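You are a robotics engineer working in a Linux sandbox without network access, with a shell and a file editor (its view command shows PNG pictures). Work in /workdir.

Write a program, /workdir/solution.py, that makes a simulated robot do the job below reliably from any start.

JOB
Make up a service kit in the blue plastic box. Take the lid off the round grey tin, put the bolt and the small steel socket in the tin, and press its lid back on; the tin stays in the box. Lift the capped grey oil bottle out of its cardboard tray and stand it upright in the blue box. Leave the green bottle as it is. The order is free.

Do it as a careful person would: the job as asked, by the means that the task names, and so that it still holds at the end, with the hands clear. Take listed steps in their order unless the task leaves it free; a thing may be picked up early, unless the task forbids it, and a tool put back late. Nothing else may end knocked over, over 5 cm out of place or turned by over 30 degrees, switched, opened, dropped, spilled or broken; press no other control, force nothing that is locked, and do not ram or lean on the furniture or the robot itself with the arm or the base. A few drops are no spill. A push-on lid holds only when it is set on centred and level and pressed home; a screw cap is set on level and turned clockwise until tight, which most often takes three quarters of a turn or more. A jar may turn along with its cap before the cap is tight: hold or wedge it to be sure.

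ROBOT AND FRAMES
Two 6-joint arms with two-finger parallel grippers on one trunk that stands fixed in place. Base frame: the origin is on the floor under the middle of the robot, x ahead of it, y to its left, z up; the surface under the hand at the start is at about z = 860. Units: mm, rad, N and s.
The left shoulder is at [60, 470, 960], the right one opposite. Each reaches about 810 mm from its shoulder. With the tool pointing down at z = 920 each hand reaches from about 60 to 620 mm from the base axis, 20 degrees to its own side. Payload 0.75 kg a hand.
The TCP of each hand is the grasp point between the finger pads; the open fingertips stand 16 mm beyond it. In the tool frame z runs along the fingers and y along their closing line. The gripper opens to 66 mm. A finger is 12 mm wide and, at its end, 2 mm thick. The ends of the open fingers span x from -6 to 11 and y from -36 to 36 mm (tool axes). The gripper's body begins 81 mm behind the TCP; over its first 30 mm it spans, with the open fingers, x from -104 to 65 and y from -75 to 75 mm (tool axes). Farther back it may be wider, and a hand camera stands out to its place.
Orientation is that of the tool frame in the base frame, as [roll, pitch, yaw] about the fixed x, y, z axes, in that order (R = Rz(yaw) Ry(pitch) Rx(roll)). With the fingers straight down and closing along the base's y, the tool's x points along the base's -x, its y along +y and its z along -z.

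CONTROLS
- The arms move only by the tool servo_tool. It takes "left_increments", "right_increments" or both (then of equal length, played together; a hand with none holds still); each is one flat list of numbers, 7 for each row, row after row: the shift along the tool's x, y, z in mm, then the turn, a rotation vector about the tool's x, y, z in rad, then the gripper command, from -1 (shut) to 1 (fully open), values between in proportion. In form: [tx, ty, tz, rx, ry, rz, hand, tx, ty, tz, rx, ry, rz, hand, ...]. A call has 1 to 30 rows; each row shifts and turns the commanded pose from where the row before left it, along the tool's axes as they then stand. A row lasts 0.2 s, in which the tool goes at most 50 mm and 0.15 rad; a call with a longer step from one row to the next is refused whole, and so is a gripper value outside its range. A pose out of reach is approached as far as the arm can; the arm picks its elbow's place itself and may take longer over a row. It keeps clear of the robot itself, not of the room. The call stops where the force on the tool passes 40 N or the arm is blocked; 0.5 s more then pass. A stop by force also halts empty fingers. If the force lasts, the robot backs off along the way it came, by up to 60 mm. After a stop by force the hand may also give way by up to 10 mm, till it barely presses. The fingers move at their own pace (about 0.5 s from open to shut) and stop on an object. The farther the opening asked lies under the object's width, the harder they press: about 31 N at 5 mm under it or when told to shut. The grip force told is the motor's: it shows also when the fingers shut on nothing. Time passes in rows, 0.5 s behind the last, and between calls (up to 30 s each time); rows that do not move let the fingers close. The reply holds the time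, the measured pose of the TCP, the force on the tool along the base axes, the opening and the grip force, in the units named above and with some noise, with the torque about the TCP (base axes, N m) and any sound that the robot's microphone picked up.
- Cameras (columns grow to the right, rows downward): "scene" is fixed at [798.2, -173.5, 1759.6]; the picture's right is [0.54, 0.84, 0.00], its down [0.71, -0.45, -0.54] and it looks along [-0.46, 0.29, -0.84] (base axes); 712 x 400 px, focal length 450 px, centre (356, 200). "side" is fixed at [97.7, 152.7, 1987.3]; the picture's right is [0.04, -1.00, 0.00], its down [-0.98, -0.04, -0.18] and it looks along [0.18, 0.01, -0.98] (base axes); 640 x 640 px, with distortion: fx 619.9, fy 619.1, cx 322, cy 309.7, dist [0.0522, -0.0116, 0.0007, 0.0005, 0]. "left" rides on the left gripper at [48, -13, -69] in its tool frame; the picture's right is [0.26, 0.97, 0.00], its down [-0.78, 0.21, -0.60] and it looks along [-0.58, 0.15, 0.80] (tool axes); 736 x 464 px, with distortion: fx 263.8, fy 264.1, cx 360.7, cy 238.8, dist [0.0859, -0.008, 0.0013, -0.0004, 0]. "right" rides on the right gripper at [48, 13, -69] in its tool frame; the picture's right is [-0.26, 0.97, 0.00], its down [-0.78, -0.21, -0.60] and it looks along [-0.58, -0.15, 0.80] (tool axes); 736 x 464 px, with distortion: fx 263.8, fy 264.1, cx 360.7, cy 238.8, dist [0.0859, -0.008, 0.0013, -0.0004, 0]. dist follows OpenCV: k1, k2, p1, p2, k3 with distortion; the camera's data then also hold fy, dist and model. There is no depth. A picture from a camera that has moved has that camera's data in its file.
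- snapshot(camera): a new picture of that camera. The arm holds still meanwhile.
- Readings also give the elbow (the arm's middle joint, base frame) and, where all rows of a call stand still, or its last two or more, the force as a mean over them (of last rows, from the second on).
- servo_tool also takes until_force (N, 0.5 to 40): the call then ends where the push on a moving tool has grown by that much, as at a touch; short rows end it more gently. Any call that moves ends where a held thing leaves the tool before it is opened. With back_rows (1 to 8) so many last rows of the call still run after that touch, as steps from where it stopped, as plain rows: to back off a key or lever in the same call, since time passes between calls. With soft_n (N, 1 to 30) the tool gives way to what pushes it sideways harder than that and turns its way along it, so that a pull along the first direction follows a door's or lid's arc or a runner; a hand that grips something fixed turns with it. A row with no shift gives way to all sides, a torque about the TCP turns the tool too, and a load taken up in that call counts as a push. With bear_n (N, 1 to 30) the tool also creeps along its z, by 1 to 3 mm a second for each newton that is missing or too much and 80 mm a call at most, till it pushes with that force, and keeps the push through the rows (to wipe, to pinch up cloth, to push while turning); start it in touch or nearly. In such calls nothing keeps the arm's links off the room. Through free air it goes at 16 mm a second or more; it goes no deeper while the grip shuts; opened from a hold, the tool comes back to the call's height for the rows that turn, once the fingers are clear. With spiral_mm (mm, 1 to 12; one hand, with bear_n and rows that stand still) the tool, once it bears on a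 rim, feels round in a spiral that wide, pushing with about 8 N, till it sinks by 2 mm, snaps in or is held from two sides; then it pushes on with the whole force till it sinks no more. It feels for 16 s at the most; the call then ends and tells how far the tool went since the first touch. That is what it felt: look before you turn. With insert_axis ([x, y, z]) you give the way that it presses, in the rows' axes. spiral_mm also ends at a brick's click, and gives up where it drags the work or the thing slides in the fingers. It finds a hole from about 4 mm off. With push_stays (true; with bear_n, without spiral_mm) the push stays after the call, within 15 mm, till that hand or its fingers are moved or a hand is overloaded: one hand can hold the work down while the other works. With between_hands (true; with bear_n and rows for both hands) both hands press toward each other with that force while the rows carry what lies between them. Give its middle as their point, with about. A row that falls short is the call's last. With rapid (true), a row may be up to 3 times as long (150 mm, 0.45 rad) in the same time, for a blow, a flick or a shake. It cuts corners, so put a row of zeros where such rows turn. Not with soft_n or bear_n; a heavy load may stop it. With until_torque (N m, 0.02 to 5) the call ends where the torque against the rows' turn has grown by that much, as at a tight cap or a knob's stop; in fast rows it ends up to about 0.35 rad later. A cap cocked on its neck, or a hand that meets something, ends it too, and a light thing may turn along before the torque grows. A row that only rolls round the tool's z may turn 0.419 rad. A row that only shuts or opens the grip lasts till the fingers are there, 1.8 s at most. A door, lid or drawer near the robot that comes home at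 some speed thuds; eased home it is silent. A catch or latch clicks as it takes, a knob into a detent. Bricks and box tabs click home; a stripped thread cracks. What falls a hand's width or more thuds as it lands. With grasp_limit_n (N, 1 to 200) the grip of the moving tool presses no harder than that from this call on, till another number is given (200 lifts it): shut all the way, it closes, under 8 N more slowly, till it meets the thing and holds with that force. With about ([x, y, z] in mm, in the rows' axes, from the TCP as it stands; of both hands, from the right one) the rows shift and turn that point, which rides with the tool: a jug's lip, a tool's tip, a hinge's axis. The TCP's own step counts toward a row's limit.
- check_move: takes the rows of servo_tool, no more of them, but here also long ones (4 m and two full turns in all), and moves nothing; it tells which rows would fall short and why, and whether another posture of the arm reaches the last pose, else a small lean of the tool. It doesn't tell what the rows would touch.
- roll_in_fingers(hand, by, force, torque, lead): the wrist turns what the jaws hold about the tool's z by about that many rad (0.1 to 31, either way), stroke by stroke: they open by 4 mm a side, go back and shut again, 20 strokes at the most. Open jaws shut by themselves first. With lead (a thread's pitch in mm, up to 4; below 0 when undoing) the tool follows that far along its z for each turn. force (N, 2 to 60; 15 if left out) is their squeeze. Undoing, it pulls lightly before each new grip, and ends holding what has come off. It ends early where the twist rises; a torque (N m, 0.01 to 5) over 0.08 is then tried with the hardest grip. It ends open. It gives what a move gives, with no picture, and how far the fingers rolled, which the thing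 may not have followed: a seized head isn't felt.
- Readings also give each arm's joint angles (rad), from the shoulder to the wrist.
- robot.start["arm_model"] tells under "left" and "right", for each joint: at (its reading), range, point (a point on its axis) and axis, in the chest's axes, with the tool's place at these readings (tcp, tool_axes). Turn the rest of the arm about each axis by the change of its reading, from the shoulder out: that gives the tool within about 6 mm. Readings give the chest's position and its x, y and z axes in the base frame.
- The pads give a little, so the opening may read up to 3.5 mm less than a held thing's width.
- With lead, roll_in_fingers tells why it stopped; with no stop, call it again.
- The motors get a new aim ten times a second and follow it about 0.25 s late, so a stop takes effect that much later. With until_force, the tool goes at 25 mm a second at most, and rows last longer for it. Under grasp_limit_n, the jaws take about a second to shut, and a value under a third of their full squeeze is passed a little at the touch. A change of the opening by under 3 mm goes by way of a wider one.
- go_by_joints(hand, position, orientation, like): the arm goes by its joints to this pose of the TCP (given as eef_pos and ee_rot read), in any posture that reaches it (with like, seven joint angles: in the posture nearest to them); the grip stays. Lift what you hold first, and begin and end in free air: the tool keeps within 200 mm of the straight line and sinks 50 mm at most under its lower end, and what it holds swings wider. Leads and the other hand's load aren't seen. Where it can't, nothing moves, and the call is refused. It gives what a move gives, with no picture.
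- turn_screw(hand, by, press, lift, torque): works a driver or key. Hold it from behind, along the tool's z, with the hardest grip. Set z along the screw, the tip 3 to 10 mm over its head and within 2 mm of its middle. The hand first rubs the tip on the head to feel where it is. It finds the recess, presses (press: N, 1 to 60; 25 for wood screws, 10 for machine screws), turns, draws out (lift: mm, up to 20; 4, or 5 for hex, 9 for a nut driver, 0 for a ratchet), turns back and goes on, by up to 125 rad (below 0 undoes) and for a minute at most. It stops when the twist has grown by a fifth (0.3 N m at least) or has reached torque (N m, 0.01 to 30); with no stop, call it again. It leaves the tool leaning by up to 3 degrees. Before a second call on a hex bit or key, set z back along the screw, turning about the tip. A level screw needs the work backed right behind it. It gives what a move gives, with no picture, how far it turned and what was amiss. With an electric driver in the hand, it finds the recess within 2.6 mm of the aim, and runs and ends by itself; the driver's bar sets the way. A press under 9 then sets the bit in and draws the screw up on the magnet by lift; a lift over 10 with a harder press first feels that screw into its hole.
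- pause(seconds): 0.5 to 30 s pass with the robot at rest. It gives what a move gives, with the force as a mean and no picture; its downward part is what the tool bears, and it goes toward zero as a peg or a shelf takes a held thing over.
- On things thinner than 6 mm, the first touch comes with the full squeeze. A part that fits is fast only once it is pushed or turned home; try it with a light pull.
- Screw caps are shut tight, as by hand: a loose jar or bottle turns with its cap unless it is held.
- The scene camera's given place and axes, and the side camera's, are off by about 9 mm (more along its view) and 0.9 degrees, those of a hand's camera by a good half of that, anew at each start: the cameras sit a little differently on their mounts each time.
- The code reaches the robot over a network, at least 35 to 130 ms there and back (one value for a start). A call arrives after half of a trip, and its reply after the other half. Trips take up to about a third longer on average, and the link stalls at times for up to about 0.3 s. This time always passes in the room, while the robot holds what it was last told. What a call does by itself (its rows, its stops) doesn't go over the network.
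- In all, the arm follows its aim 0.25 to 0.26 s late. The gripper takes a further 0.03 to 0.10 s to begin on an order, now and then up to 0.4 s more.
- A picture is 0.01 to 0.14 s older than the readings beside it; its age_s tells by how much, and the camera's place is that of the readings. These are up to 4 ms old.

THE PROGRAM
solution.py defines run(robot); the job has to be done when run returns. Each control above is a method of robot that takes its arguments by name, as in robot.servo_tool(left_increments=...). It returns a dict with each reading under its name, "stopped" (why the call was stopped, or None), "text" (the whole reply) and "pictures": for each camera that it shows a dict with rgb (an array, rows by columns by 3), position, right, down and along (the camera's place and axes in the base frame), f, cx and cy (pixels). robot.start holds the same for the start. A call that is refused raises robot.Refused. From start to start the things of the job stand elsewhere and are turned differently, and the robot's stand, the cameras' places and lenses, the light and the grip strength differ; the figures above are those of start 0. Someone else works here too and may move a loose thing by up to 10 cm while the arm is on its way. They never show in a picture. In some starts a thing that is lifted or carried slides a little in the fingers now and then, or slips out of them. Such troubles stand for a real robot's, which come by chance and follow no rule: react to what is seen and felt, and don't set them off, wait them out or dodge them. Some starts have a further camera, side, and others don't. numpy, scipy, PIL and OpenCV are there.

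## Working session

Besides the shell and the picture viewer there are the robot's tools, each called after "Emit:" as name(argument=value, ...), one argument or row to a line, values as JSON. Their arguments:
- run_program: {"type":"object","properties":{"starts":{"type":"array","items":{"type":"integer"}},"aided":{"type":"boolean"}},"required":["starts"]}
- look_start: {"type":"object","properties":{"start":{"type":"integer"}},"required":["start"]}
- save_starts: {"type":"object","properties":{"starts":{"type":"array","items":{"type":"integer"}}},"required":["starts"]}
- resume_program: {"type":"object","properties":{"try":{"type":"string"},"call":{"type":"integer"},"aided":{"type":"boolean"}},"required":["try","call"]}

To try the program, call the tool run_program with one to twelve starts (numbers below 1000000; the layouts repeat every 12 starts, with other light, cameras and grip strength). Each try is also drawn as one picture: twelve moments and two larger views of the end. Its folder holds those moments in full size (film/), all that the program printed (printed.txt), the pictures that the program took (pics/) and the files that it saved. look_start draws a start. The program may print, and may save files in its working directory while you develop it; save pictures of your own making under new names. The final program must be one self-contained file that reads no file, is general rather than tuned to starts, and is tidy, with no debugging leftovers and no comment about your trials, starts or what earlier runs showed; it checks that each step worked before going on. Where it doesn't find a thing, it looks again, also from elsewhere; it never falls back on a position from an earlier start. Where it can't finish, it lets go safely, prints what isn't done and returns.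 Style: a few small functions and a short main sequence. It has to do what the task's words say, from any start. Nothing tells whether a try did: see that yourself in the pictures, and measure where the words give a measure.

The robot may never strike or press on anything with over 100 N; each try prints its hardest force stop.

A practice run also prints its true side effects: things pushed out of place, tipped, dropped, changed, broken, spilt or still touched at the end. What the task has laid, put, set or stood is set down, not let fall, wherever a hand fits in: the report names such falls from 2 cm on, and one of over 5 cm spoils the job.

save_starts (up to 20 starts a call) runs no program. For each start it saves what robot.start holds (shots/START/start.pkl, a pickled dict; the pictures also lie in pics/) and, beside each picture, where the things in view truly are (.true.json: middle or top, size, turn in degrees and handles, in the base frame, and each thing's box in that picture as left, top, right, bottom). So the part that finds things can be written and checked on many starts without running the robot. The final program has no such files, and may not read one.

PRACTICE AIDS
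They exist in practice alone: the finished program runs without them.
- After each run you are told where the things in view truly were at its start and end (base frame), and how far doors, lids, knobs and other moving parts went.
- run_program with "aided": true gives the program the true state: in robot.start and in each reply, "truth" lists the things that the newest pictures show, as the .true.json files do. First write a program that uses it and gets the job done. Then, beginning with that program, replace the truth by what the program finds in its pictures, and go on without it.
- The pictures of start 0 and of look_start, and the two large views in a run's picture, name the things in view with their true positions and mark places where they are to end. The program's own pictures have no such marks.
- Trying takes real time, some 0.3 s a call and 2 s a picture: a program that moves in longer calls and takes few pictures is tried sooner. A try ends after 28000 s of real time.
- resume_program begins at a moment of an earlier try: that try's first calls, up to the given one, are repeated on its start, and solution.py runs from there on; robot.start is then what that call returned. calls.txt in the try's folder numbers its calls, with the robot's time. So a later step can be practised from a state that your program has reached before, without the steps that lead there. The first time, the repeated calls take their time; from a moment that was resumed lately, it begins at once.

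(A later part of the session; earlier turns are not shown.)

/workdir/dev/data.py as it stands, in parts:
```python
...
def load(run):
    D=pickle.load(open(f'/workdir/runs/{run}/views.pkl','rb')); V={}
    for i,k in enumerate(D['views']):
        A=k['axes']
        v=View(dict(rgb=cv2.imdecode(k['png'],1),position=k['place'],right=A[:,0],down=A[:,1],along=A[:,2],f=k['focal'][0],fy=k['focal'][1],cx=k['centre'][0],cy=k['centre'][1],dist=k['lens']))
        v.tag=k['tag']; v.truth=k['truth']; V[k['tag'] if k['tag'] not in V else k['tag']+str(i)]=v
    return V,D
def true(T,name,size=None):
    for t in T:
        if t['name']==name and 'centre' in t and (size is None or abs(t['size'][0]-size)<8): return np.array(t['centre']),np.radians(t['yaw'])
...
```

```bash
cd /workdir; cat src/30_arm.py
```

```text
# ---------------------------------------------------------------- arms

JOINTS = [0, 1, 3, 4, 5, 6]
OPEN = 66.0
FINGERTIP = 16.0
FINGER_EDGE = np.array([[10.4, 11.0, -8], [5.7, 0.4, 16], [-4.5, 0.2, 16], [-12.2, 2.0, -8]])
PAD_MIDDLE = np.array([2.3, 0.0, 0.0])
PLAY = np.array([0.002, 0.015, 0.006, 0.0025, 0.004, 0.0025])  # how far friction holds each joint back
# An arm's errors: joint zeros, shift and tilt of its foot, shift of the pads, turn of the camera,
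# and last a shift and a turn that hold for one picture only.
ARM_ERRORS = np.repeat([0.05, 12, 0.003, 1.2, 0.005, 0.6, 0.002], [6, 3, 3, 3, 3, 3, 3])
ARM_DRIFT = np.r_[0.025 * ARM_ERRORS[:12], np.zeros(6), ARM_ERRORS[18:]]


def finger_outline(view, mount):
    """The edges of the open fingers, for a camera shifted and turned on its mount (tool frame)."""
    shares = np.linspace(0.12, 0.88, 12)[:, None, None]
    sides = [(FINGER_EDGE + [0, OPEN / 2, 0]) * [1, side, 1] for side in (1, -1)]
    starts, ends = np.vstack([sides[0][:-1], sides[1][1:]]), np.vstack([sides[0][1:], sides[1][:-1]])
    here, ahead = (view.project(view.place + (starts + s * (ends - starts) - view.place - mount[:3])
                                @ turn(mount[3:])).reshape(-1, 2) for s in (shares, shares + 0.01))
    return here, unit(ahead - here) @ [[0, 1], [-1, 0]]


class Arm:
    """One arm with its gripper and camera, moved by the true pose of the middle of its pads."""

    def __init__(self, robot, side):
        self.robot, self.side = robot, side
        self.model = {key: np.array(value, float) for key, value in robot.start["arm_model"][side].items()}
        self.chest = np.array(robot.start["chest position"], float)
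        self.shoulder = self.chest + self.model["point"][1]
        self.errors, self.doubt = np.zeros(len(ARM_ERRORS)), np.diag(ARM_ERRORS ** 2)
        self.grid = None
        self.opening = OPEN
        self.note(robot.start)
        self.aim, self.ordered = self.read, self.joints
        self.play, self.sag = np.zeros(6), np.zeros(6)
        view = View(robot.start["pictures"][side])
        self.stated_mount = (view.place - self.read[0]) @ self.read[1], self.read[1].T @ view.axes
        self.mount = self.stated_mount

    def note(self, reply):
        def get(name):
            return np.array(reply[f"{self.side}_{name}"], float)

        self.read = get("eef_pos"), Rotation.from_euler("xyz", get("ee_rot")).as_matrix()
        self.force, self.width = get("wrist_force"), float(get("width"))
        self.joints = get("joint angles")[JOINTS]

    # ---- kinematics

    def chain(self, joints):
        """The tool's place and axes at these joint angles, and each joint's place and axis."""
        axes, shift, pivots, hinges = np.eye(3), self.chest, [], []
        for index, angle in zip(JOINTS, joints):
            point, hinge = self.model["point"][index], unit(self.model["axis"][index])
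            pivots.append(shift + axes @ point)
            hinges.append(axes @ hinge)
            axes = axes @ turn(hinge * (angle - self.model["at"][index]))
            shift = pivots[-1] - axes @ point
        return (shift + axes @ self.model["tcp"], axes @ self.model["tool_axes"].T,
                np.array(pivots), np.array(hinges))

    def corrected(self, read, joints, errors):
        """The true pose that belongs to a pose as read."""
        place, axes = self.chain(joints)[:2]
        true_place, true_axes = self.chain(joints + errors[:6])[:2]
        tilt = turn(errors[9:12] + errors[21:24])
        axes = tilt @ true_axes @ axes.T @ read[1]
        place = read[0] + true_place - place + errors[6:9] + errors[18:21]
        place = place + np.cross(errors[9:12], place - self.shoulder)
        return place + axes @ (PAD_MIDDLE + errors[12:15]), axes

    @property
    def pose(self):
        return self.corrected(self.read, self.joints, self.errors)

    def solve(self, place, axes):
        """The joint readings that put the pads in this pose, or None where it is out of reach."""
        joints = self.model["at"][JOINTS].copy()
        _, _, pivots, hinges = self.chain(joints)
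        swing = bearing(place - self.shoulder) - bearing(pivots[-1] - self.shoulder)
        joints[0] += wrapped(swing) * np.sign(hinges[0, 2])
        for _ in range(40):
            tool, tool_axes, pivots, hinges = self.chain(joints)
            now, now_axes = self.corrected((tool, tool_axes), joints, self.errors)
            miss = np.r_[place - now, 200 * rotvec(axes @ now_axes.T)]
            if length(miss) < 0.05:
                joints = wrapped(joints)
                low, high = self.model["range"][JOINTS].T
                margin = [0.1, 0.1, 0.3, 0.1, 0.08, 0.3]
                return joints if (np.minimum(joints - low, high - joints) > margin).all() else None
            jacobian = np.c_[np.cross(hinges, now - pivots), 200 * hinges].T
            step = np.linalg.solve(jacobian.T @ jacobian + 25 * np.eye(6), jacobian.T @ miss)
            joints += step / max(1, 2 * np.abs(step).max())
        return None

    # ---- calibration

    def calibrate_mount(self, pictures):
        """Find where the camera sits from how it sees the open fingers."""
        view = View(pictures[0])
        view.place, view.axes = self.stated_mount
        brightness = np.median([p["rgb"].max(2) for p in pictures], 0).astype(np.float32)
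        dark = cv2.GaussianBlur(130 - np.minimum(brightness, 130), (0, 0), 0.8)

        def contrast(shift):
            pixels, normals = finger_outline(view, np.r_[shift, 0, 0, 0])
            return np.minimum(sample(dark, pixels - 3 * normals, 0) - sample(dark, pixels + 3 * normals, 0), 50).sum()

        span = np.arange(-17.0, 17.1, 2)
        shift = max(lattice(span, span, 1.5 * span[2:-2]).reshape(-1, 3), key=contrast)
        mount, share = fit_outline([(view, dark)], finger_outline, np.r_[shift, 0, 0, 0],
                                   [10] * 3 + [0.005] * 3, (8, 4, 2))
        if share < 0.5:
            raise Trouble(f"the {self.side} camera does not show its fingers")
        self.mount = view.place + mount[:3], turn(mount[3:]) @ view.axes

    def register(self, picture, joints, loaded=False):
        """Learn the arm's errors from the holes in a picture, and give it its true camera pose."""
        view = View(picture)
        axes = view.axes @ self.stated_mount[1].T
        read = view.place - axes @ self.stated_mount[0], axes

        def posed(errors):
            place, axes = self.corrected(read, joints, errors)
            axes = axes @ turn(errors[15:18])
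            view.place, view.axes = place + axes @ self.mount[0], axes @ self.mount[1]
            return view

        self.errors[18:] = self.doubt[18:] = self.doubt[:, 18:] = 0
        self.doubt += np.diag(ARM_DRIFT * np.repeat([1, 8 if loaded else 1], [18, 6])) ** 2
        self.errors, self.doubt, self.grid = align(posed, self.errors, self.doubt, self.grid, 0.175)
        return posed(self.errors)

    def look(self, loaded=False):
        picture = self.robot.snapshot(camera=self.side)["pictures"][self.side]
        return self.register(picture, self.joints, loaded)

    # ---- motion

    def send(self, aims):
        """Command these poses row by row; give why the arm was stopped, if it was."""
        for first in range(0, len(aims), 30):
            rows = []
            for place, axes in aims[first:first + 30]:
                rows += [*(place - self.aim[0]) @ self.aim[1], *rotvec(self.aim[1].T @ axes),
                         2 * self.opening / OPEN - 1]
                self.aim = place, axes
            reply = self.robot.servo_tool(**{f"{self.side}_increments": [float(x) for x in rows]})
            self.note(reply)
            self.reply = reply  # DEV
            if reply.get("heard") or reply["stopped"]: log('   heard', reply.get("heard"), reply["stopped"], reply["time_s"])  # DEV
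            if reply["stopped"]:
                self.aim, self.ordered = self.read, self.joints
                self.play, self.sag = np.zeros(6), np.zeros(6)
                return reply["stopped"]
        return None

    def drive(self, joints, pace, free=True):
        """Steer for these joint readings along a straight line, at `pace` mm a row at most.

        The order leads each joint by its sag and by the play that its friction has to take up.
        In `free` air, what the joints still lack is put down to sag.
        """
        play = np.clip(self.play + 20 * (joints - self.joints), -PLAY, PLAY)
        self.ordered = joints + self.sag + play
        (start, start_axes), (place, axes) = self.aim, self.chain(self.ordered)[:2]
        twist = rotvec(axes @ start_axes.T)
        count = int(1 + 1.5 * max(length(place - start) / pace, length(twist) / min(0.14, pace / 200)))
        shares = np.arange(1, count + 1) / count
        stopped = self.send([(start + s * (place - start), turn(s * twist) @ start_axes)
                             for s in shares ** 2 * (3 - 2 * shares)])
        if not stopped:
            lag = self.ordered - self.joints
            self.play = np.clip(lag - self.sag, -PLAY, PLAY)
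            self.sag = np.clip(lag - self.play, -0.08, 0.08) if free else self.sag
        return stopped

    def move(self, place, axes, pace=45, within=None):
        """Go straight to a pose; with `within`, work off friction and sag till it is that near."""
        joints = self.solve(place, axes)
        if joints is None:
            raise Trouble(f"the {self.side} hand cannot reach {np.round(place)}")
        stops = [joints] if abs(joints[5] - self.joints[5]) < 2.2 else [(joints + self.joints) / 2, joints]
        if any(self.drive(stop, pace) for stop in stops):
            raise Trouble(f"the {self.side} arm met something on its way")
        for _ in range(10 if within else 0):
            now, now_axes = self.pose
            miss = np.r_[place - now, 70 * rotvec(axes @ now_axes.T)]
            log('      settle', miss[:3], np.degrees(miss[3:] / 70), 1000 * self.sag)  # DEV
            if length(miss[:3]) < within and length(miss[3:]) < within or length(miss[:3]) > 30:
                break
            _, _, pivots, hinges = self.chain(self.joints)
            jacobian = np.c_[np.cross(hinges, now - pivots), 70 * hinges].T
            step = np.linalg.solve(jacobian.T @ jacobian + np.diag((3000 * PLAY) ** 2), jacobian.T @ miss)
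            step[length(jacobian.T) * np.abs(step) < 0.3 * within] = 0
            self.drive(self.joints + step, 10)

    def grip(self, opening):
        self.opening = opening
        self.send([self.aim] * 3)
        return self.width
```

```bash
cd /workdir; cat src/40_things.py
```

```text
# ---------------------------------------------------------------- things

def contrast(rgb, more, less):
    """How far one colour channel outshines another, from -1 to 1."""
    more, less = rgb[..., more].astype(np.float32), rgb[..., less].astype(np.float32)
    return (more - less) / (more + less + 20)


def ramp(value, low, high):
    return np.clip((value - low) / (high - low), 0, 1)


def blue(rgb):
    return ramp(contrast(rgb, 2, 0), 0.12, 0.34)


def red(rgb):
    return ramp(contrast(rgb, 0, 1), 0.2, 0.4)


def green(rgb):
    return ramp(np.minimum(contrast(rgb, 1, 0), contrast(rgb, 1, 2)), 0.08, 0.2)


def brown(rgb):
    return ramp(contrast(rgb, 0, 2), 0.1, 0.24) * (1 - red(rgb)) * (1 - green(rgb))


def rings(*sections):
    """A shape as level rings of points, each ring (height, half length, half width, corner radius)."""
    way = np.array([toward(angle) for angle in (np.arange(32) + 0.5) * np.pi / 16])
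    return np.array([np.sign(way) * [a - r, b - r, 0] + r * way + z * UP for z, a, b, r in sections])


def lathe(*sections):
    """A round shape from its (height, radius) sections."""
    return rings(*[(z, r, r, r) for z, r in sections])


def laid(shape, height):
    """A shape laid along x, with its axis at this height."""
    return shape[..., [2, 0, 1]] + height * UP


def facets(shape):
    """The four-sided facets between a shape's rings."""
    ahead = np.roll(shape, 1, 1)
    return np.stack([shape[:-1], ahead[:-1], ahead[1:], shape[1:]], 2).reshape(-1, 4, 3)


def skin(shape):
    """Points a few millimetres apart all over a shape's facets."""
    points = []
    for a, b, c, d in facets(shape):
        shares = [np.linspace(0, 1, 2 + int(length(side) / 6)) for side in (c - d, d - a)]
        u, v = lattice(*shares).reshape(-1, 2).T
        points.append(a + np.outer(u, b - a) + np.outer(v, d - a) + np.outer(u * v, a - b + c - d))
    points = np.vstack(points)
    return points[np.unique(np.round(points / 3), axis=0, return_index=True)[1]]


class Thing:
    """A thing that stands at `place`, turned by `yaw`.

    It is found by its marks: runs of its rings, whose outline is sought `height` above its foot.
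    With a `tint` they are patches of that colour; without, they are bare metal.
    """

    def __init__(self, name, shape, marks, height, tint=None, foot=BENCH):
        self.name, self.shape, self.skin = name, shape, skin(shape)
        self.marks, self.height, self.tint = [shape[run].reshape(-1, 3) for run in marks], height, tint
        self.place, self.yaw = foot * UP, 0.0

    def posed(self, points):
        return self.place + points @ turn(self.yaw * UP).T

    def outline(self, eye):
        """Points along the marks' outlines as seen from `eye`, and outward normals (complex, from `place`)."""
        points, normals = [], []
        for mark in self.marks:
            flat = (cast(self.posed(mark), eye, self.place[2] + self.height) - self.place)[:, :2]
            corners = cv2.convexHull(flat.astype(np.float32))[:, 0] @ [1, 1j]
            corners = np.append(corners, corners[0])
            way = np.r_[0, np.cumsum(np.abs(np.diff(corners)))]
            stops = np.linspace(0, way[-1], int(np.clip(way[-1] / 2.5, 28, 64)), endpoint=False) + 0.3
            here, ahead = np.interp([stops, stops + 0.1], way, corners)
            points.append(here)
            normals.append(-1j * (ahead - here) / np.abs(ahead - here))
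        return np.concatenate(points), np.concatenate(normals)


def cast(points, eye, z):
    """Where points seem to lie on the level z, as seen from `eye`."""
    rays = points - eye
    return eye + rays * (z - eye[2]) / np.minimum(rays[..., 2:], -20)


def level_cells(middle, reach, step, z):
    counts = (np.broadcast_to(reach, 2) / step).astype(int)
    return lattice(*[m + step * np.arange(-n, n + 1) for m, n in zip(middle, counts)], [z])[:, :, 0]


def level_picture(view, cells, screens):
    """What a view shows at level cells, and where neither the robot nor the screens hide them."""
    pixels = view.project(cells).astype(np.float32)
    corner, step = cells[0, 0], cells[1, 0, 0] - cells[0, 0, 0]
    hidden = np.zeros(cells.shape[:2], np.uint8)
    for thing in screens:
        for shadow in (cast(thing.posed(facets(thing.shape)), view.place, corner[2]) - corner) / step:
            cv2.fillConvexPoly(hidden, shadow[:, 1::-1].astype(np.int32), 1)
    hidden = cv2.dilate(hidden, np.ones((1 + 2 * int(4 / step),) * 2, np.uint8))
    return (cv2.remap(view.rgb, pixels, None, cv2.INTER_LINEAR, borderMode=cv2.BORDER_REPLICATE),
            cv2.remap(view.clear, pixels, None, cv2.INTER_NEAREST) > hidden)


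def edge_fields(views, tint, cells, screens):
    """Each view's share of the edges at level cells, as complex numbers that add up to 1 at most.

    They point out of a tint's patch. Without a tint their angle is doubled, so that both ways agree.
    """
    step = cells[1, 0, 0] - cells[0, 0, 0]
    blur = max(1, 1.2 / step) if tint else max(0.7, 0.6 / step)
    fields, total = [], 0.1
    for view in views:
        rgb, seen = level_picture(view, cells, screens)
        image = tint(rgb) if tint else np.log(rgb.mean(2, np.float32) + 25)
        along_x, along_y = np.gradient(cv2.GaussianBlur(image, (0, 0), blur))
        fall = -(along_x + 1j * along_y) * 2.5 * blur
        weight = (seen * (view.focal[0] / length(cells - view.place)) ** 2).astype(np.float32)
        fields.append(weight * (fall if tint else fall ** 2 / (np.abs(fall) ** 2 + 0.01)))
        total = total + weight
    return [(field / total).astype(np.complex64) for field in fields]


def match(thing, groups, reach, step, turns, screens):
    """Shift and turn a thing to where its outline best meets the edges; give how well it does.

    `groups` are (eye, views): the outline as seen from each eye is sought in those views.
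    """
    outlines = [thing.outline(eye) for eye, _ in groups]
    pad = int(min(max(np.abs(points).max() for points, _ in outlines), 300) / step) + 2
    cells = level_cells(thing.place, np.add(reach, pad * step), step, thing.place[2] + thing.height)
    shares = iter(edge_fields([view for _, views in groups for view in views], thing.tint, cells, screens))
    fields = [sum(next(shares) for _ in views) for _, views in groups]
    rows, columns = np.subtract(cells.shape[:2], 2 * pad)
    best, yaw = -1, thing.yaw
    for angle in turns:
        sides = np.zeros((4, rows, columns), np.float32)
        for field, (points, normals) in zip(fields, outlines):
            facing = np.round((np.angle(normals) - yaw) / (np.pi / 2)).astype(int) % 4
            ways = (normals * np.exp(1j * angle)).conj() ** (1 if thing.tint else 2) / np.bincount(facing)[facing]
            for point, way, side in zip(points * np.exp(1j * angle) / step, ways, facing):
                i, j = pad + round(point.real), pad + round(point.imag)
                if abs(point) < pad - 1:
                    sides[side] += (complex(way) * field[i:i + rows, j:j + columns]).real
        score = np.sqrt(np.maximum(sides, 0)).mean(0) ** 2
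        if score.max() > best:
            i, j = np.unravel_index(score.argmax(), score.shape)
            best, thing.place, thing.yaw = score.max(), cells[pad + i, pad + j] - thing.height * UP, yaw + angle
    return best


def spot(thing, views, middle, reach, screens=()):
    """A copy of the thing where the views best show it within reach of `middle`, with its `score`."""
    found, overhead = copy.copy(thing), 1e6 * UP
    found.place = at_height(middle, thing.place[2])
    radius = np.abs(found.outline(overhead)[0])
    step = max(1.5, radius.min() / 25)
    swing = 1.5 * step / radius.max() * (np.ptp(radius) > 1)
    turns = np.arange(0, np.pi * len(thing.marks), swing) if swing else [0.0]
    match(found, [(overhead, views)], reach, step, turns, screens)
    found.score = match(found, [(view.place, [view]) for view in views], max(10, 2 * step), step / 3,
                        np.unique(np.linspace(-swing, swing, 7)), screens)
    return found


def tint_at(views, tint, points):
    """How much of a tint the views show at each of these points, as a mean over the views."""
    return np.mean([sample(tint(view.rgb), view.project(points), 0) for view in views], 0)


def bottle_yaw(bottle, views):
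    """The yaw at which a bottle's body covers the least of the cardboard that is seen round it."""
    body = rings(*[(z, 55, 26, 15) for z in range(10, 140, 20)]).reshape(-1, 3)
    yaws = np.arange(0, np.pi, 0.04)
    covered = tint_at(views, brown, np.array([bottle.place + body @ turn(yaw * UP).T for yaw in yaws])).mean(1)
    return yaws[ndimage.gaussian_filter1d(covered, 3, mode="wrap").argmin()]


def bare_spots(views, screens):
    """Places on the bench, each with the radius that is bare round it."""
    cells = level_cells((380, 0), (260, 480), 2, BENCH)
    edges = np.abs(sum(edge_fields(views, None, cells, screens)))
    labels, _ = ndimage.label(edges > 0.2, np.ones((3, 3)))
    taken = (labels > 0) & (np.bincount(labels.ravel())[labels] > 90)
    bench = np.zeros(edges.shape, np.uint8)
    holes = (np.vstack([view.nodes for view in views]) - cells[0, 0])[:, 1::-1] / 2
    cv2.fillConvexPoly(bench, cv2.convexHull(holes.astype(np.int32)), 1)
    seen = np.any([level_picture(view, cells, screens)[1] for view in views], 0)
    bare = ndimage.binary_dilation(bench, iterations=9) & seen & ~taken
    room = 2 * ndimage.distance_transform_edt(np.pad(bare, 1))[1:-1, 1:-1]
    return cells[::5, ::5].reshape(-1, 3), room[::5, ::5].ravel()


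BOX = rings((0, 137, 87, 12), (62, 143, 93, 14), (62, 150, 100, 18), (75, 150, 100, 18), (75, 140, 90, 12))
TRAY = rings((0, 229.5, 103, 1), (52, 229.5, 103, 1), (52, 217, 100, 1))
BOTTLE = rings((0, 58.5, 29, 16), (147, 58.5, 29, 16), (170, 45, 26, 20), (192, 17, 17, 17),
               (204, 20, 20, 20), (226, 20, 20, 20), (226, 1, 1, 1))
TIN = lathe((0, 43), (70, 43))
LID = lathe((0, 45.5), (16, 45.5), (26, 6), (35, 6), (37, 10.5), (40, 11), (44, 8), (44, 1))
BOLT = laid(lathe((-29, 1), (-29, 9.2), (-22.5, 9.2), (-22.5, 4.8), (29, 4.8)), 7.5)
SOCKET = lathe((0, 9), (28, 9), (28, 1))


def make_things():
    return [Thing("box", BOX, [slice(0, 4)], 72, blue),
            Thing("tray", TRAY, [slice(2, 3)], 52, brown),
            Thing("oil bottle", BOTTLE, [slice(4, 6)], 220, red, BENCH + 3),
            Thing("green bottle", BOTTLE, [slice(4, 6)], 220, red, BENCH + 3),
            Thing("tin", TIN, [slice(1, 2)], 70, None, BENCH + 4),
            Thing("lid", LID, [slice(4, 7)], 40, brown, BENCH + 60),
            Thing("bolt", BOLT, [slice(1, 3), slice(3, 5)], 7.5),
            Thing("socket", SOCKET, [slice(0, 2)], 28)]
```

```bash
cd /workdir; cat mk.sh dev/devlog.py dev/ecommon.py dev/e8.py dev/data.py dev/p1.py dev/c5.py
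```

```text
import pickle, time
np.set_printoptions(precision=1, suppress=True, linewidth=200)
_LOG=[None]
def log(*a):
    if _LOG[0] is None: _LOG[0]=open('dev.txt','w')
    print(*a,file=_LOG[0],flush=True)
def _pack(o):
    o=dict(o); o.pop('text',None)
    if o.get('pictures'): o['pictures']={k:dict(p,rgb=cv2.imencode('.png',np.ascontiguousarray(p['rgb'][...,:3]))[1]) for k,p in o['pictures'].items()}
    return o
class Recorder:
    def __init__(s,robot):
        s.robot=robot; s.start=robot.start; s.Refused=robot.Refused; s.f=open('rec.pkl','wb'); s.tag=''; s.n=0; s.truth={}; s.put('start',{},robot.start)
    def put(s,name,k,o):
        T=o.get('truth')
        if T:
            for t in (T['things'] if isinstance(T,dict) else T):
                if 'centre' in t: s.truth[t['name']+('40' if t['name']=='lid' and max(t['size'])<60 else '')]=t
        pickle.dump((name,k,s.tag,_pack(o)),s.f); s.f.flush(); s.n+=1
    def __getattr__(s,name):
        def call(**k):
            o=getattr(s.robot,name)(**k); s.put(name,k,o); return o
        return call
def truth(o,name,size=None):
    T=o['truth']; T=T['things'] if isinstance(T,dict) else T
    for t in T:
        if t['name']==name and (size is None or abs(t['size'][0]-size)<8): return t
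def tr(robot,tag=''):
    o=robot.snapshot(camera='scene')
    log('TRUTH',tag,[(t['name'],t['centre'],t['tilt'],t['yaw']) for t in (truth(o,'bolt tin'),truth(o,'lid',91),truth(o,'bolt'),truth(o,'socket'),truth(o,'slideway oil bottle')) if t])
    return o
def boot(robot):
    A=Arm(robot,'right'); B=Arm(robot,'left')
    for a in (A,B):
        a.grid=A.grid
        p=robot.start['pictures'][a.side]; a.calibrate_mount([p]); a.register(p,a.joints)
    return A,B
def knob(v,near):
    r,g,b=v.rgb.astype(np.float32).transpose(2,0,1); m=((r-b)/(r+b+1)>0.17)&(r>90)
    lab,n=ndimage.label(m); u=v.project(near); best=min(range(1,n+1),key=lambda i: length(np.array(ndimage.center_of_mass(lab==i))[::-1]-u)+1000*((lab==i).sum()<60))
    y,x=np.nonzero(lab==best); return v.on_level(np.c_[x,y],near[2]).mean(0)
def run(robot):
    robot=Recorder(robot)
    A=Arm(robot,'right'); B=Arm(robot,'left'); S=robot.start
    def look(a,tag):
        robot.tag=a.side[0]+tag; a.look()
    for a in (A,B):
        a.grid=A.grid; p=S['pictures'][a.side]; a.calibrate_mount([p]); a.register(p,a.joints)
    def go(a,p,h,l,tag=None,pace=45):
        p=np.array(p,float)
        for l2 in l+np.arange(0,0.7,0.1):
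            R=attitude(h,l2)
            if a.solve(p,R) is not None:
                a.move(p,R,pace=pace)
                return look(a,tag) if tag else None
        log('unreachable',a.side,tag,p)
    try:
        for a,s in ((B,1),(A,-1)):
            go(a,(300,s*110,1120),-s*1.3,0,'s1'); go(a,(230,s*200,1120),-s*0.6,-0.1,'s2'); go(a,(280,s*330,1130),s*0.1,0,'s3'); go(a,(240,s*380,1130),-s*1.1,0.15,'park')
        for c in ('scene','side'):
            if c in S['pictures']: robot.tag=c; robot.snapshot(camera=c)
        def at(n): return np.array(robot.truth[n]['centre'])
        tin=at('bolt tin'); h=bearing(tin-A.shoulder)
        go(A,at_height(tin-40*toward(h),1070),h,0,'tin0'); go(A,at_height(tin,1000),h,0,'tin1'); go(A,(250,-250,1080),0.9,0.2)
        for n in ('bolt','socket'):
            p=at(n); a=A if p[1]<20 else B; h=bearing(p-a.shoulder)
            if a is B: go(A,(220,-380,1100),0.9,0.5)
            go(a,at_height(p-20*toward(h),1120),h,0); go(a,at_height(p-20*toward(h),1010),h,0,n+'0')
            if p[0]<300: go(a,at_height(p,945),h,0,n+'1')
            go(a,at_height(p-20*toward(h),1120),h,0)
            go(a,(220,-380 if a is A else 380,1130),0.9 if a is A else -0.9,0.5)
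        p=at('slideway oil bottle'); h=bearing(p-B.shoulder)
        go(B,at_height(p-90*toward(h),1160),h,0.3,'cap0'); go(B,at_height(p,1080)-70*attitude(h,1.0)[:,2],h,1.0,'cap1')
    except Trouble as e: print('trouble',e)
import pickle,glob,sys,os,json
sys.path.insert(0,'/workdir/dev')
for f in sorted(glob.glob('/workdir/src/*.py')): exec(compile(open(f).read(),f,'exec'))
from mont import mont
np.set_printoptions(precision=1, suppress=True, linewidth=200)
def log(*a): pass
def things_of(t): return t['things'] if isinstance(t,dict) else t
def load(run):
    D=pickle.load(open(f'/workdir/runs/{run}/views.pkl','rb')); V={}
    for i,k in enumerate(D['views']):
        A=k['axes']
        v=View(dict(rgb=cv2.imdecode(k['png'],1),position=k['place'],right=A[:,0],down=A[:,1],along=A[:,2],f=k['focal'][0],fy=k['focal'][1],cx=k['centre'][0],cy=k['centre'][1],dist=k['lens']))
        v.tag=k['tag']; v.truth=k['truth']; V[k['tag'] if k['tag'] not in V else k['tag']+str(i)]=v
    return V,D
def true(T,name,size=None):
    for t in T:
        if t['name']==name and 'centre' in t and (size is None or abs(t['size'][0]-size)<8): return np.array(t['centre']),np.radians(t['yaw'])
def bgr(i): return np.ascontiguousarray(i[...,::-1])
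def lab(i,t):
    i=i.copy(); cv2.putText(i,t,(30,18),0,0.7,(0,255,255),2); return i
def rec(run):
    R=[]; f=open(f'/workdir/runs/{run}/rec.pkl','rb')
    while True:
        try: name,k,tag,o=pickle.load(f)
        except Exception: break
        for p in (o.get('pictures') or {}).values(): p['rgb']=cv2.imdecode(p['rgb'],1)
        R.append((name,k,tag,o))
    return R
class Fake:
    def __init__(s,start): s.start=start
def truths(R):
    T={}
    for _,_,_,o in R:
        for t in things_of(o.get('truth') or []):
            if 'centre' in t: T[t['name']+('40' if t['name']=='lid' and max(t['size'])<60 else '')]=t
    return T
RUNS=['010_start%d'%s for s in (12,13,14,15,16,17,6,19,20,9,10,23)]
def dataset(runs=None):
    for run,(V,T,g) in pickle.load(open('/workdir/dev/set.pkl','rb')).items():
        if runs and run[9:] not in runs: continue
        W={}
        for k,d in V.items():
            A=d['axes']; v=View(dict(rgb=cv2.imdecode(d['rgb'],1),position=d['place'],right=A[:,0],down=A[:,1],along=A[:,2],f=d['focal'][0],fy=d['focal'][1],cx=d['centre'][0],cy=d['centre'][1],dist=d['lens']))
            v.truth=d.get('truth',T); v.tag=k; v.nodes=d['nodes']; W[k]=v
        yield run[9:],W,T,g
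def ortho(v,z,x0,x1,y0,y1,res=1.0):
    uv=v.project(lattice(np.arange(x1,x0,-res),np.arange(y1,y0,-res),[z])[:,:,0]).astype(np.float32)
    return cv2.remap(v.rgb,uv[...,0],uv[...,1],cv2.INTER_LINEAR)
from data import *
import time
NAMES={'box':'parts box','tray':'spare cardboard tray','oil bottle':'slideway oil bottle','green bottle':'coolant bottle','tin':'bolt tin','lid':'lid','bolt':'bolt','socket':'socket'}
mode=sys.argv[1]; ims=[]
for run,V,T,g in dataset(sys.argv[2:]):
    t0=time.time()
    S=[v for k,v in V.items() if k[1:] in('start','s1','s2','s3','park') or k=='scene' and mode!='h' or k=='side' and mode=='a']
    box,tray,oil,grn,tin,lid,bolt,sock=make_things(); out=[]
    def do(t,views,mid,reach,scr=(),T=T):
        f=spot(t,views,np.array(mid),reach,scr); t.place,t.yaw=p,y=f.place,f.yaw
        names=[NAMES[t.name]] if 'bottle' not in t.name else ['slideway oil bottle','coolant bottle']
        tr=min((T[n] for n in names),key=lambda tr:length(p[:2]-tr['centre'][:2])); d=p[:2]-tr['centre'][:2]
        if 'bottle' in t.name: y=t.yaw=bottle_yaw(t,S)
        dy=np.degrees(wrapped(y-np.radians(tr['yaw']+90*(t is tray)),np.pi))
        out.append(f'{t.name[:3]} {f.score:.2f} {d[0]:.1f},{d[1]:.1f}'+(f',{dy:.0f}°' if t not in (lid,sock) else '')+'|')
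    do(box,S,(430,0),(200,400)); do(tray,S,(430,200),(130,400)); do(oil,S,tray.place[:2],(200,330)); do(grn,S,tray.place[:2],(200,330),[oil]); do(lid,S,box.place[:2],(120,120))
    out.append('g%.2f/%.2f'%tuple(tint_at(S,green,t.posed(lathe((150,20),(165,20)))).mean() for t in (oil,grn)))
    tin.place[:2]=lid.place[:2]
    scr=[box,tray,oil,grn,tin,lid]
    do(bolt,S,(370,0),(190,350),scr); do(sock,S,(370,0),(190,350),scr+[bolt])
    P,room=bare_spots(S,scr+[bolt,sock]); ims.append(cv2.resize(cv2.applyColorMap(np.clip(room*3,0,255).astype(np.uint8).reshape(53,-1)[::-1,::-1],cv2.COLORMAP_TURBO),None,fx=4,fy=4,interpolation=0))
    for t,o in ((bolt,sock),(sock,bolt),(lid,bolt)):
        for k,v in V.items():
            if t.name.replace('lid','tin') in k: do(t,[v],t.place[:2],(110,110),scr+[o] if t is not lid else [],{**T,**v.truth})
    print(run,*out,'%.0fs'%(time.time()-t0),flush=True)
mont(ims,'/workdir/v/m.png',4,400)
from data import *
out={}
for run in RUNS:
    R=rec(run); S=R[0][3]; arms={s:Arm(Fake(S),s) for s in ('right','left')}; V={}
    for s,a in arms.items():
        a.grid=arms['right'].grid; a.calibrate_mount([S['pictures'][s]]); V[s[0]+'start']=a.register(S['pictures'][s],a.joints)
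    g=arms['right'].grid; info=[]
    for n,k,tag,o in R[1:]:
        if n=='servo_tool':
            for a in arms.values(): a.note(o)
        else:
            if k['camera'] in arms: a=arms[k['camera']]; V[tag]=a.register(o['pictures'][a.side],a.joints)
            else:
                V[tag]=v=fixed_view(o['pictures'][k['camera']],g); u=View(o['pictures'][k['camera']]); p=np.array([[400,50,860.]])
                info+=[tag,'%d/%d'%getattr(v,'holes',(0,0)),(u.on_level(v.project(p),860)-p)[0,:2]]
            V[tag].truth=truths([(0,0,0,o)])
    T=truths(R[:18]); sh=np.array(T['spare cardboard tray']['centre'][:2])-[430,340]
    off=wrapped(g-sh-[42.2,-9.7],HOLE_PITCH)
    print(run,*info)
    for v in V.values(): del v.grey; v.place=v.place-[*off,0]; v.rgb=cv2.imencode('.png',v.rgb)[1]
    out[run]=({k:v.__dict__ for k,v in V.items()},T,g-off)
pickle.dump(out,open('set.pkl','wb'))cat: mk.sh: No such file or directory
```

View /workdir/start0/pics/000_side.png

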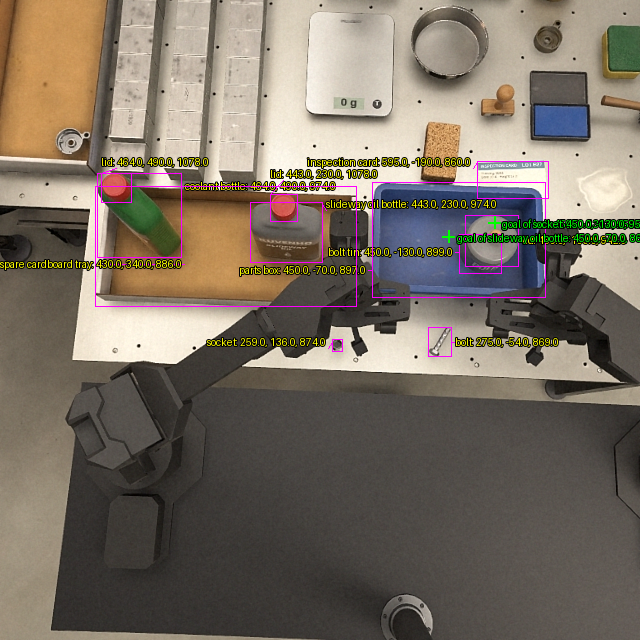

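View /workdir/start0/pics/000_scene.png

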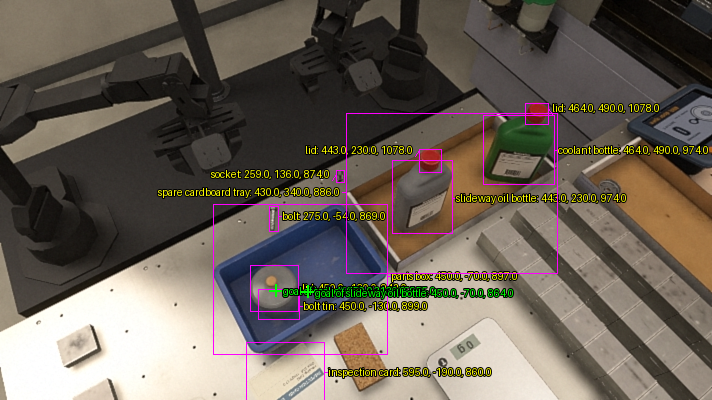

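```bash
cd /workdir; cat dev/mk.sh; cat dev/mont.py; python - <<'E'
import json
T=json.load(open('shots/0/pics/000_scene.true.json')) if 0 else None
import glob
print(glob.glob('shots/0/**',recursive=True))
E
cat tab.py; python tab.py | head -80
```

```text
#!/bin/bash
cd /workdir; cat src/*.py dev/devlog.py dev/ecommon.py dev/$1 > solution.py; python3 -m py_compile solution.py
import cv2,numpy as np,sys
def mont(ims,out,cols=3,w=640):
    ims=[cv2.imread(i) if isinstance(i,str) else i for i in ims]
    h=int(w*ims[0].shape[0]/ims[0].shape[1])
    t=[]
    for k,i in enumerate(ims):
        s=min(w/i.shape[1],h/i.shape[0]); j=cv2.resize(i,None,fx=s,fy=s,interpolation=cv2.INTER_AREA if s<1 else cv2.INTER_CUBIC)
        c=np.zeros((h,w,3),np.uint8); c[:min(h,j.shape[0]),:min(w,j.shape[1])]=j[:h,:w]; cv2.putText(c,str(k),(3,16),0,0.6,(0,255,255),2); t.append(c)
    while len(t)%cols: t.append(np.zeros_like(t[0]))
    cv2.imwrite(out,np.vstack([np.hstack(t[i:i+cols]) for i in range(0,len(t),cols)]))
if __name__=='__main__':
    mont(sys.argv[3:],'/workdir/v/m.png',int(sys.argv[1]),int(sys.argv[2]))
['shots/0/', 'shots/0/start.pkl', 'shots/0/pics', 'shots/0/pics/000_scene.png', 'shots/0/pics/000_left.json', 'shots/0/pics/000_left.png', 'shots/0/pics/000_side.true.json', 'shots/0/pics/000_scene.json', 'shots/0/pics/000_scene.true.json', 'shots/0/pics/000_right.true.json', 'shots/0/pics/000_right.png', 'shots/0/pics/000_left.true.json', 'shots/0/pics/000_side.json', 'shots/0/pics/000_right.json', 'shots/0/pics/000_side.png']
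import json,glob,pickle,sys
for s in range(20):
    d=pickle.load(open(f'shots/{s}/start.pkl','rb'))
    T={}
    for f in glob.glob(f'shots/{s}/pics/*.true.json'):
        for t in json.load(open(f))['things']:
            k=t['name']+str(t.get('centre',''))
            T[k]=t
    print('==',s,list(d['pictures']),d['left_eef_pos'],d['right_eef_pos'],d['chest position'],d['pictures']['scene']['position'],d['pictures']['scene']['f'],d['pictures']['left']['f'],d['pictures']['left']['rgb'].shape, d['pictures']['scene']['rgb'].shape)
    if s<14:
      for k in sorted(T):
        t=T[k]
        if t['name']=='box' or (t['name']=='lid' and t['size'][0]==40): continue
        print('   ',t['name'],t.get('centre'),t['size'],t['yaw'],t.get('foot_top_z'))
== 0 ['scene', 'right', 'left', 'side'] [261.7, 125.0, 1145.8] [260.0, -129.2, 1121.1] [0.1, 0.0, 959.9] [ 798.2 -173.5 1759.6] 449.5 263.8 (464, 736, 3) (400, 712, 3)
    bolt tin [450.0, -130.0, 899.0] [86.0, 86.0, 70.0] -90.0 [864.0, 934.0]
    bolt [275.0, -54.0, 869.0] [58.0, 20.0, 17.0] -31.0 [860.0, 877.0]
    coolant bottle [464.0, 490.0, 974.0] [117.0, 58.0, 223.0] -131.0 [863.0, 1086.0]
    inspection card [595.0, -190.0, 860.0] [127.0, 76.0, 1.0] -86.0 [860.0, 861.0]
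    lid [450.0, -130.0, 942.0] [91.0, 91.0, 44.0] -90.0 [920.0, 964.0]
    parts box [450.0, -70.0, 897.0] [300.0, 200.0, 75.0] -90.0 [860.0, 935.0]
    slideway oil bottle [443.0, 230.0, 974.0] [117.0, 58.0, 223.0] -92.0 [863.0, 1086.0]
    socket [259.0, 136.0, 874.0] [19.0, 18.0, 28.0] -120.0 [860.0, 888.0]
    spare cardboard tray [430.0, 340.0, 886.0] [206.0, 459.0, 52.0] 0.0 [860.0, 912.0]
== 1 ['scene', 'right', 'left', 'side'] [268.5, 111.6, 1120.5] [270.4, -105.3, 1143.9] [-0.1, 0.1, 959.9] [ 527.9  732.  1769.6] 410.2 263.8 (464, 736, 3) (400, 712, 3)
    bolt tin [450.0, -130.0, 899.0] [86.0, 86.0, 70.0] -90.0 [864.0, 934.0]
    bolt [238.0, 106.0, 869.0] [58.0, 20.0, 17.0] -40.0 [860.0, 877.0]
    coolant bottle [473.0, 486.0, 974.0] [117.0, 58.0, 223.0] -110.0 [863.0, 1086.0]
    inspection card [595.0, -190.0, 860.0] [127.0, 76.0, 1.0] -86.0 [860.0, 861.0]
    lid [450.0, -130.0, 942.0] [91.0, 91.0, 44.0] -90.0 [920.0, 964.0]
    parts box [450.0, -70.0, 897.0] [300.0, 200.0, 75.0] -90.0 [860.0, 935.0]
    slideway oil bottle [469.0, 192.0, 974.0] [117.0, 58.0, 223.0] 109.0 [863.0, 1086.0]
    socket [284.0, 189.0, 874.0] [19.0, 18.0, 28.0] 162.0 [860.0, 888.0]
    spare cardboard tray [430.0, 340.0, 886.0] [206.0, 459.0, 52.0] 0.0 [860.0, 912.0]
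== 2 ['scene', 'right', 'left', 'side'] [283.1, 64.5, 1120.5] [301.0, -187.3, 1122.2] [-0.1, -0.1, 960.0] [ 946.1  418.3 1597.2] 549.5 263.8 (464, 736, 3) (400, 712, 3)
    aluminium block [597.0, 284.0, 889.0] [64.0, 56.0, 19.0] -90.0 [879.0, 898.0]
    aluminium block [597.0, 285.0, 908.0] [64.0, 56.0, 19.0] -90.0 [898.0, 917.0]
    bolt tin [450.0, -180.0, 899.0] [86.0, 86.0, 70.0] -90.0 [864.0, 934.0]
    bolt [240.0, -39.0, 869.0] [58.0, 20.0, 17.0] 136.0 [860.0, 877.0]
    coolant bottle [473.0, 383.0, 974.0] [117.0, 58.0, 223.0] -41.0 [863.0, 1086.0]
    inspection card [595.0, -240.0, 860.0] [127.0, 76.0, 1.0] -86.0 [860.0, 861.0]
    lid [450.0, -180.0, 942.0] [91.0, 91.0, 44.0] -90.0 [920.0, 964.0]
    parts box [450.0, -120.0, 897.0] [300.0, 200.0, 75.0] -90.0 [860.0, 935.0]
    sanding block [640.0, -100.0, 875.0] [110.0, 62.0, 30.0] -5.0 [860.0, 890.0]
    slideway oil bottle [482.0, 224.0, 974.0] [117.0, 58.0, 223.0] -68.0 [863.0, 1086.0]
    socket [272.0, 84.0, 874.0] [19.0, 18.0, 28.0] -7.0 [860.0, 888.0]
    spare cardboard tray [430.0, 290.0, 886.0] [206.0, 459.0, 52.0] 0.0 [860.0, 912.0]
    tarnished aluminium block [330.0, -550.0, 870.0] [64.0, 56.0, 19.0] -90.0 [860.0, 879.0]
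== 3 ['scene', 'right', 'left', 'side'] [284.0, 58.9, 1120.4] [258.7, -131.1, 1121.3] [-0.1, -0.0, 960.1] [ 739.8 -407.7 1675.7] 425.8 263.8 (464, 736, 3) (400, 712, 3)
    aluminium block [597.0, 284.0, 889.0] [64.0, 56.0, 19.0] -90.0 [879.0, 898.0]
    aluminium block [597.0, 285.0, 908.0] [64.0, 56.0, 19.0] -90.0 [898.0, 917.0]
    bolt tin [450.0, -180.0, 899.0] [86.0, 86.0, 70.0] -90.0 [864.0, 934.0]
    bolt [254.0, 43.0, 869.0] [58.0, 20.0, 17.0] 81.0 [860.0, 877.0]
    coolant bottle [465.0, 408.0, 974.0] [117.0, 58.0, 223.0] -51.0 [863.0, 1086.0]
    inspection card [595.0, -240.0, 860.0] [127.0, 76.0, 1.0] -86.0 [860.0, 861.0]
    lid [450.0, -180.0, 942.0] [91.0, 91.0, 44.0] -90.0 [920.0, 964.0]
    parts box [450.0, -120.0, 897.0] [300.0, 200.0, 75.0] -90.0 [860.0, 935.0]
    slideway oil bottle [434.0, 207.0, 974.0] [117.0, 58.0, 223.0] 41.0 [863.0, 1086.0]
    socket [249.0, 155.0, 874.0] [19.0, 18.0, 28.0] 84.0 [860.0, 888.0]
    spare cardboard tray [430.0, 290.0, 886.0] [206.0, 459.0, 52.0] 0.0 [860.0, 912.0]
== 4 ['scene', 'right', 'left', 'side'] [267.3, 113.6, 1120.6] [258.6, -132.2, 1121.3] [0.1, -0.1, 960.0] [ 112.1 1007.4 1846.6] 549.5 263.8 (464, 736, 3) (400, 712, 3)
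    bolt tin [450.0, -130.0, 899.0] [86.0, 86.0, 70.0] -90.0 [864.0, 934.0]
    bolt [281.0, 27.0, 869.0] [58.0, 20.0, 17.0] -82.0 [860.0, 877.0]
    coolant bottle [436.0, 299.0, 974.0] [117.0, 58.0, 223.0] 89.0 [863.0, 1086.0]
    inspection card [595.0, -190.0, 860.0] [127.0, 76.0, 1.0] -86.0 [860.0, 861.0]
    lid [450.0, -130.0, 942.0] [91.0, 91.0, 44.0] -90.0 [920.0, 964.0]
    parts box [450.0, -70.0, 897.0] [300.0, 200.0, 75.0] -90.0 [860.0, 935.0]
    slideway oil bottle [450.0, 170.0, 974.0] [117.0, 58.0, 223.0] -173.0 [863.0, 1086.0]
    socket [246.0, 145.0, 874.0] [19.0, 18.0, 28.0] 17.0 [860.0, 888.0]
    spare cardboard tray [430.0, 340.0, 886.0] [206.0, 459.0, 52.0] 0.0 [860.0, 912.0]
== 5 ['scene', 'right', 'left', 'side'] [271.3, 103.4, 1121.0] [269.6, -108.2, 1146.9] [-0.1, 0.1, 960.1] [1121.2 -313.2 1984.1] 549.5 263.8 (464, 736, 3) (400, 712, 3)
    bolt tin [446.0, -178.0, 899.0] [86.0, 86.0, 70.0] -88.0 [864.0, 934.0]
    bolt [237.0, 56.0, 869.0] [58.0, 20.0, 17.0] -38.0 [860.0, 877.0]
    coolant bottle [392.0, 549.0, 974.0] [117.0, 58.0, 223.0] -113.0 [863.0, 1086.0]
    inspection card [595.0, -140.0, 860.0] [127.0, 76.0, 1.0] -86.0 [860.0, 861.0]
    lid [446.0, -178.0, 942.0] [91.0, 91.0, 44.0] -88.0 [920.0, 964.0]
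    parts box [444.0, -118.0, 897.0] [300.0, 200.0, 75.0] -88.0 [860.0, 935.0]
    slideway oil bottle [400.0, 240.0, 974.0] [117.0, 58.0, 223.0] -42.0 [863.0, 1086.0]
    socket [406.0, 128.0, 874.0] [19.0, 18.0, 28.0] 146.0 [860.0, 888.0]
    spare cardboard tray [430.0, 390.0, 886.0] [206.0, 459.0, 52.0] 0.0 [860.0, 912.0]
    tarnished aluminium block [330.0, -450.0, 870.0] [64.0, 56.0, 19.0] -90.0 [860.0, 879.0]
== 6 ['scene', 'right', 'left', 'side'] [281.7, 69.6, 1120.6] [297.8, -191.8, 1121.5] [0.0, -0.1, 960.0] [ 799.4  317.7 1831.3] 549.5 263.8 (464, 736, 3) (400, 712, 3)
    aluminium block [450.0, -500.0, 870.0] [64.0, 56.0, 19.0] -90.0 [860.0, 879.0]
    bolt tin [445.0, -151.0, 899.0] [86.0, 86.0, 70.0] -87.0 [864.0, 934.0]
    bolt [263.0, -27.0, 869.0] [58.0, 20.0, 17.0] -120.0 [860.0, 877.0]
    coolant bottle [466.0, 479.0, 974.0] [117.0, 58.0, 223.0] -106.0 [863.0, 1086.0]
    inspection card [595.0, -190.0, 860.0] [127.0, 76.0, 1.0] -86.0 [860.0, 861.0]
    lid [445.0, -151.0, 942.0] [91.0, 91.0, 44.0] -87.0 [920.0, 964.0]
    parts box [442.0, -91.0, 897.0] [300.0, 200.0, 75.0] -87.0 [860.0, 935.0]
    sanding block [640.0, -50.0, 875.0] [110.0, 62.0, 30.0] -5.0 [860.0, 890.0]
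    slideway oil bottle [456.0, 252.0, 974.0] [117.0, 58.0, 223.0] -20.0 [863.0, 1086.0]
    socket [284.0, 44.0, 874.0] [19.0, 18.0, 28.0] -17.0 [860.0, 888.0]
    spare cardboard tray [430.0, 340.0, 886.0] [206.0, 459.0, 52.0] 0.0 [860.0, 912.0]
    tarnished aluminium block [330.0, -500.0, 870.0] [64.0, 56.0, 19.0] -90.0 [860.0, 879.0]
```

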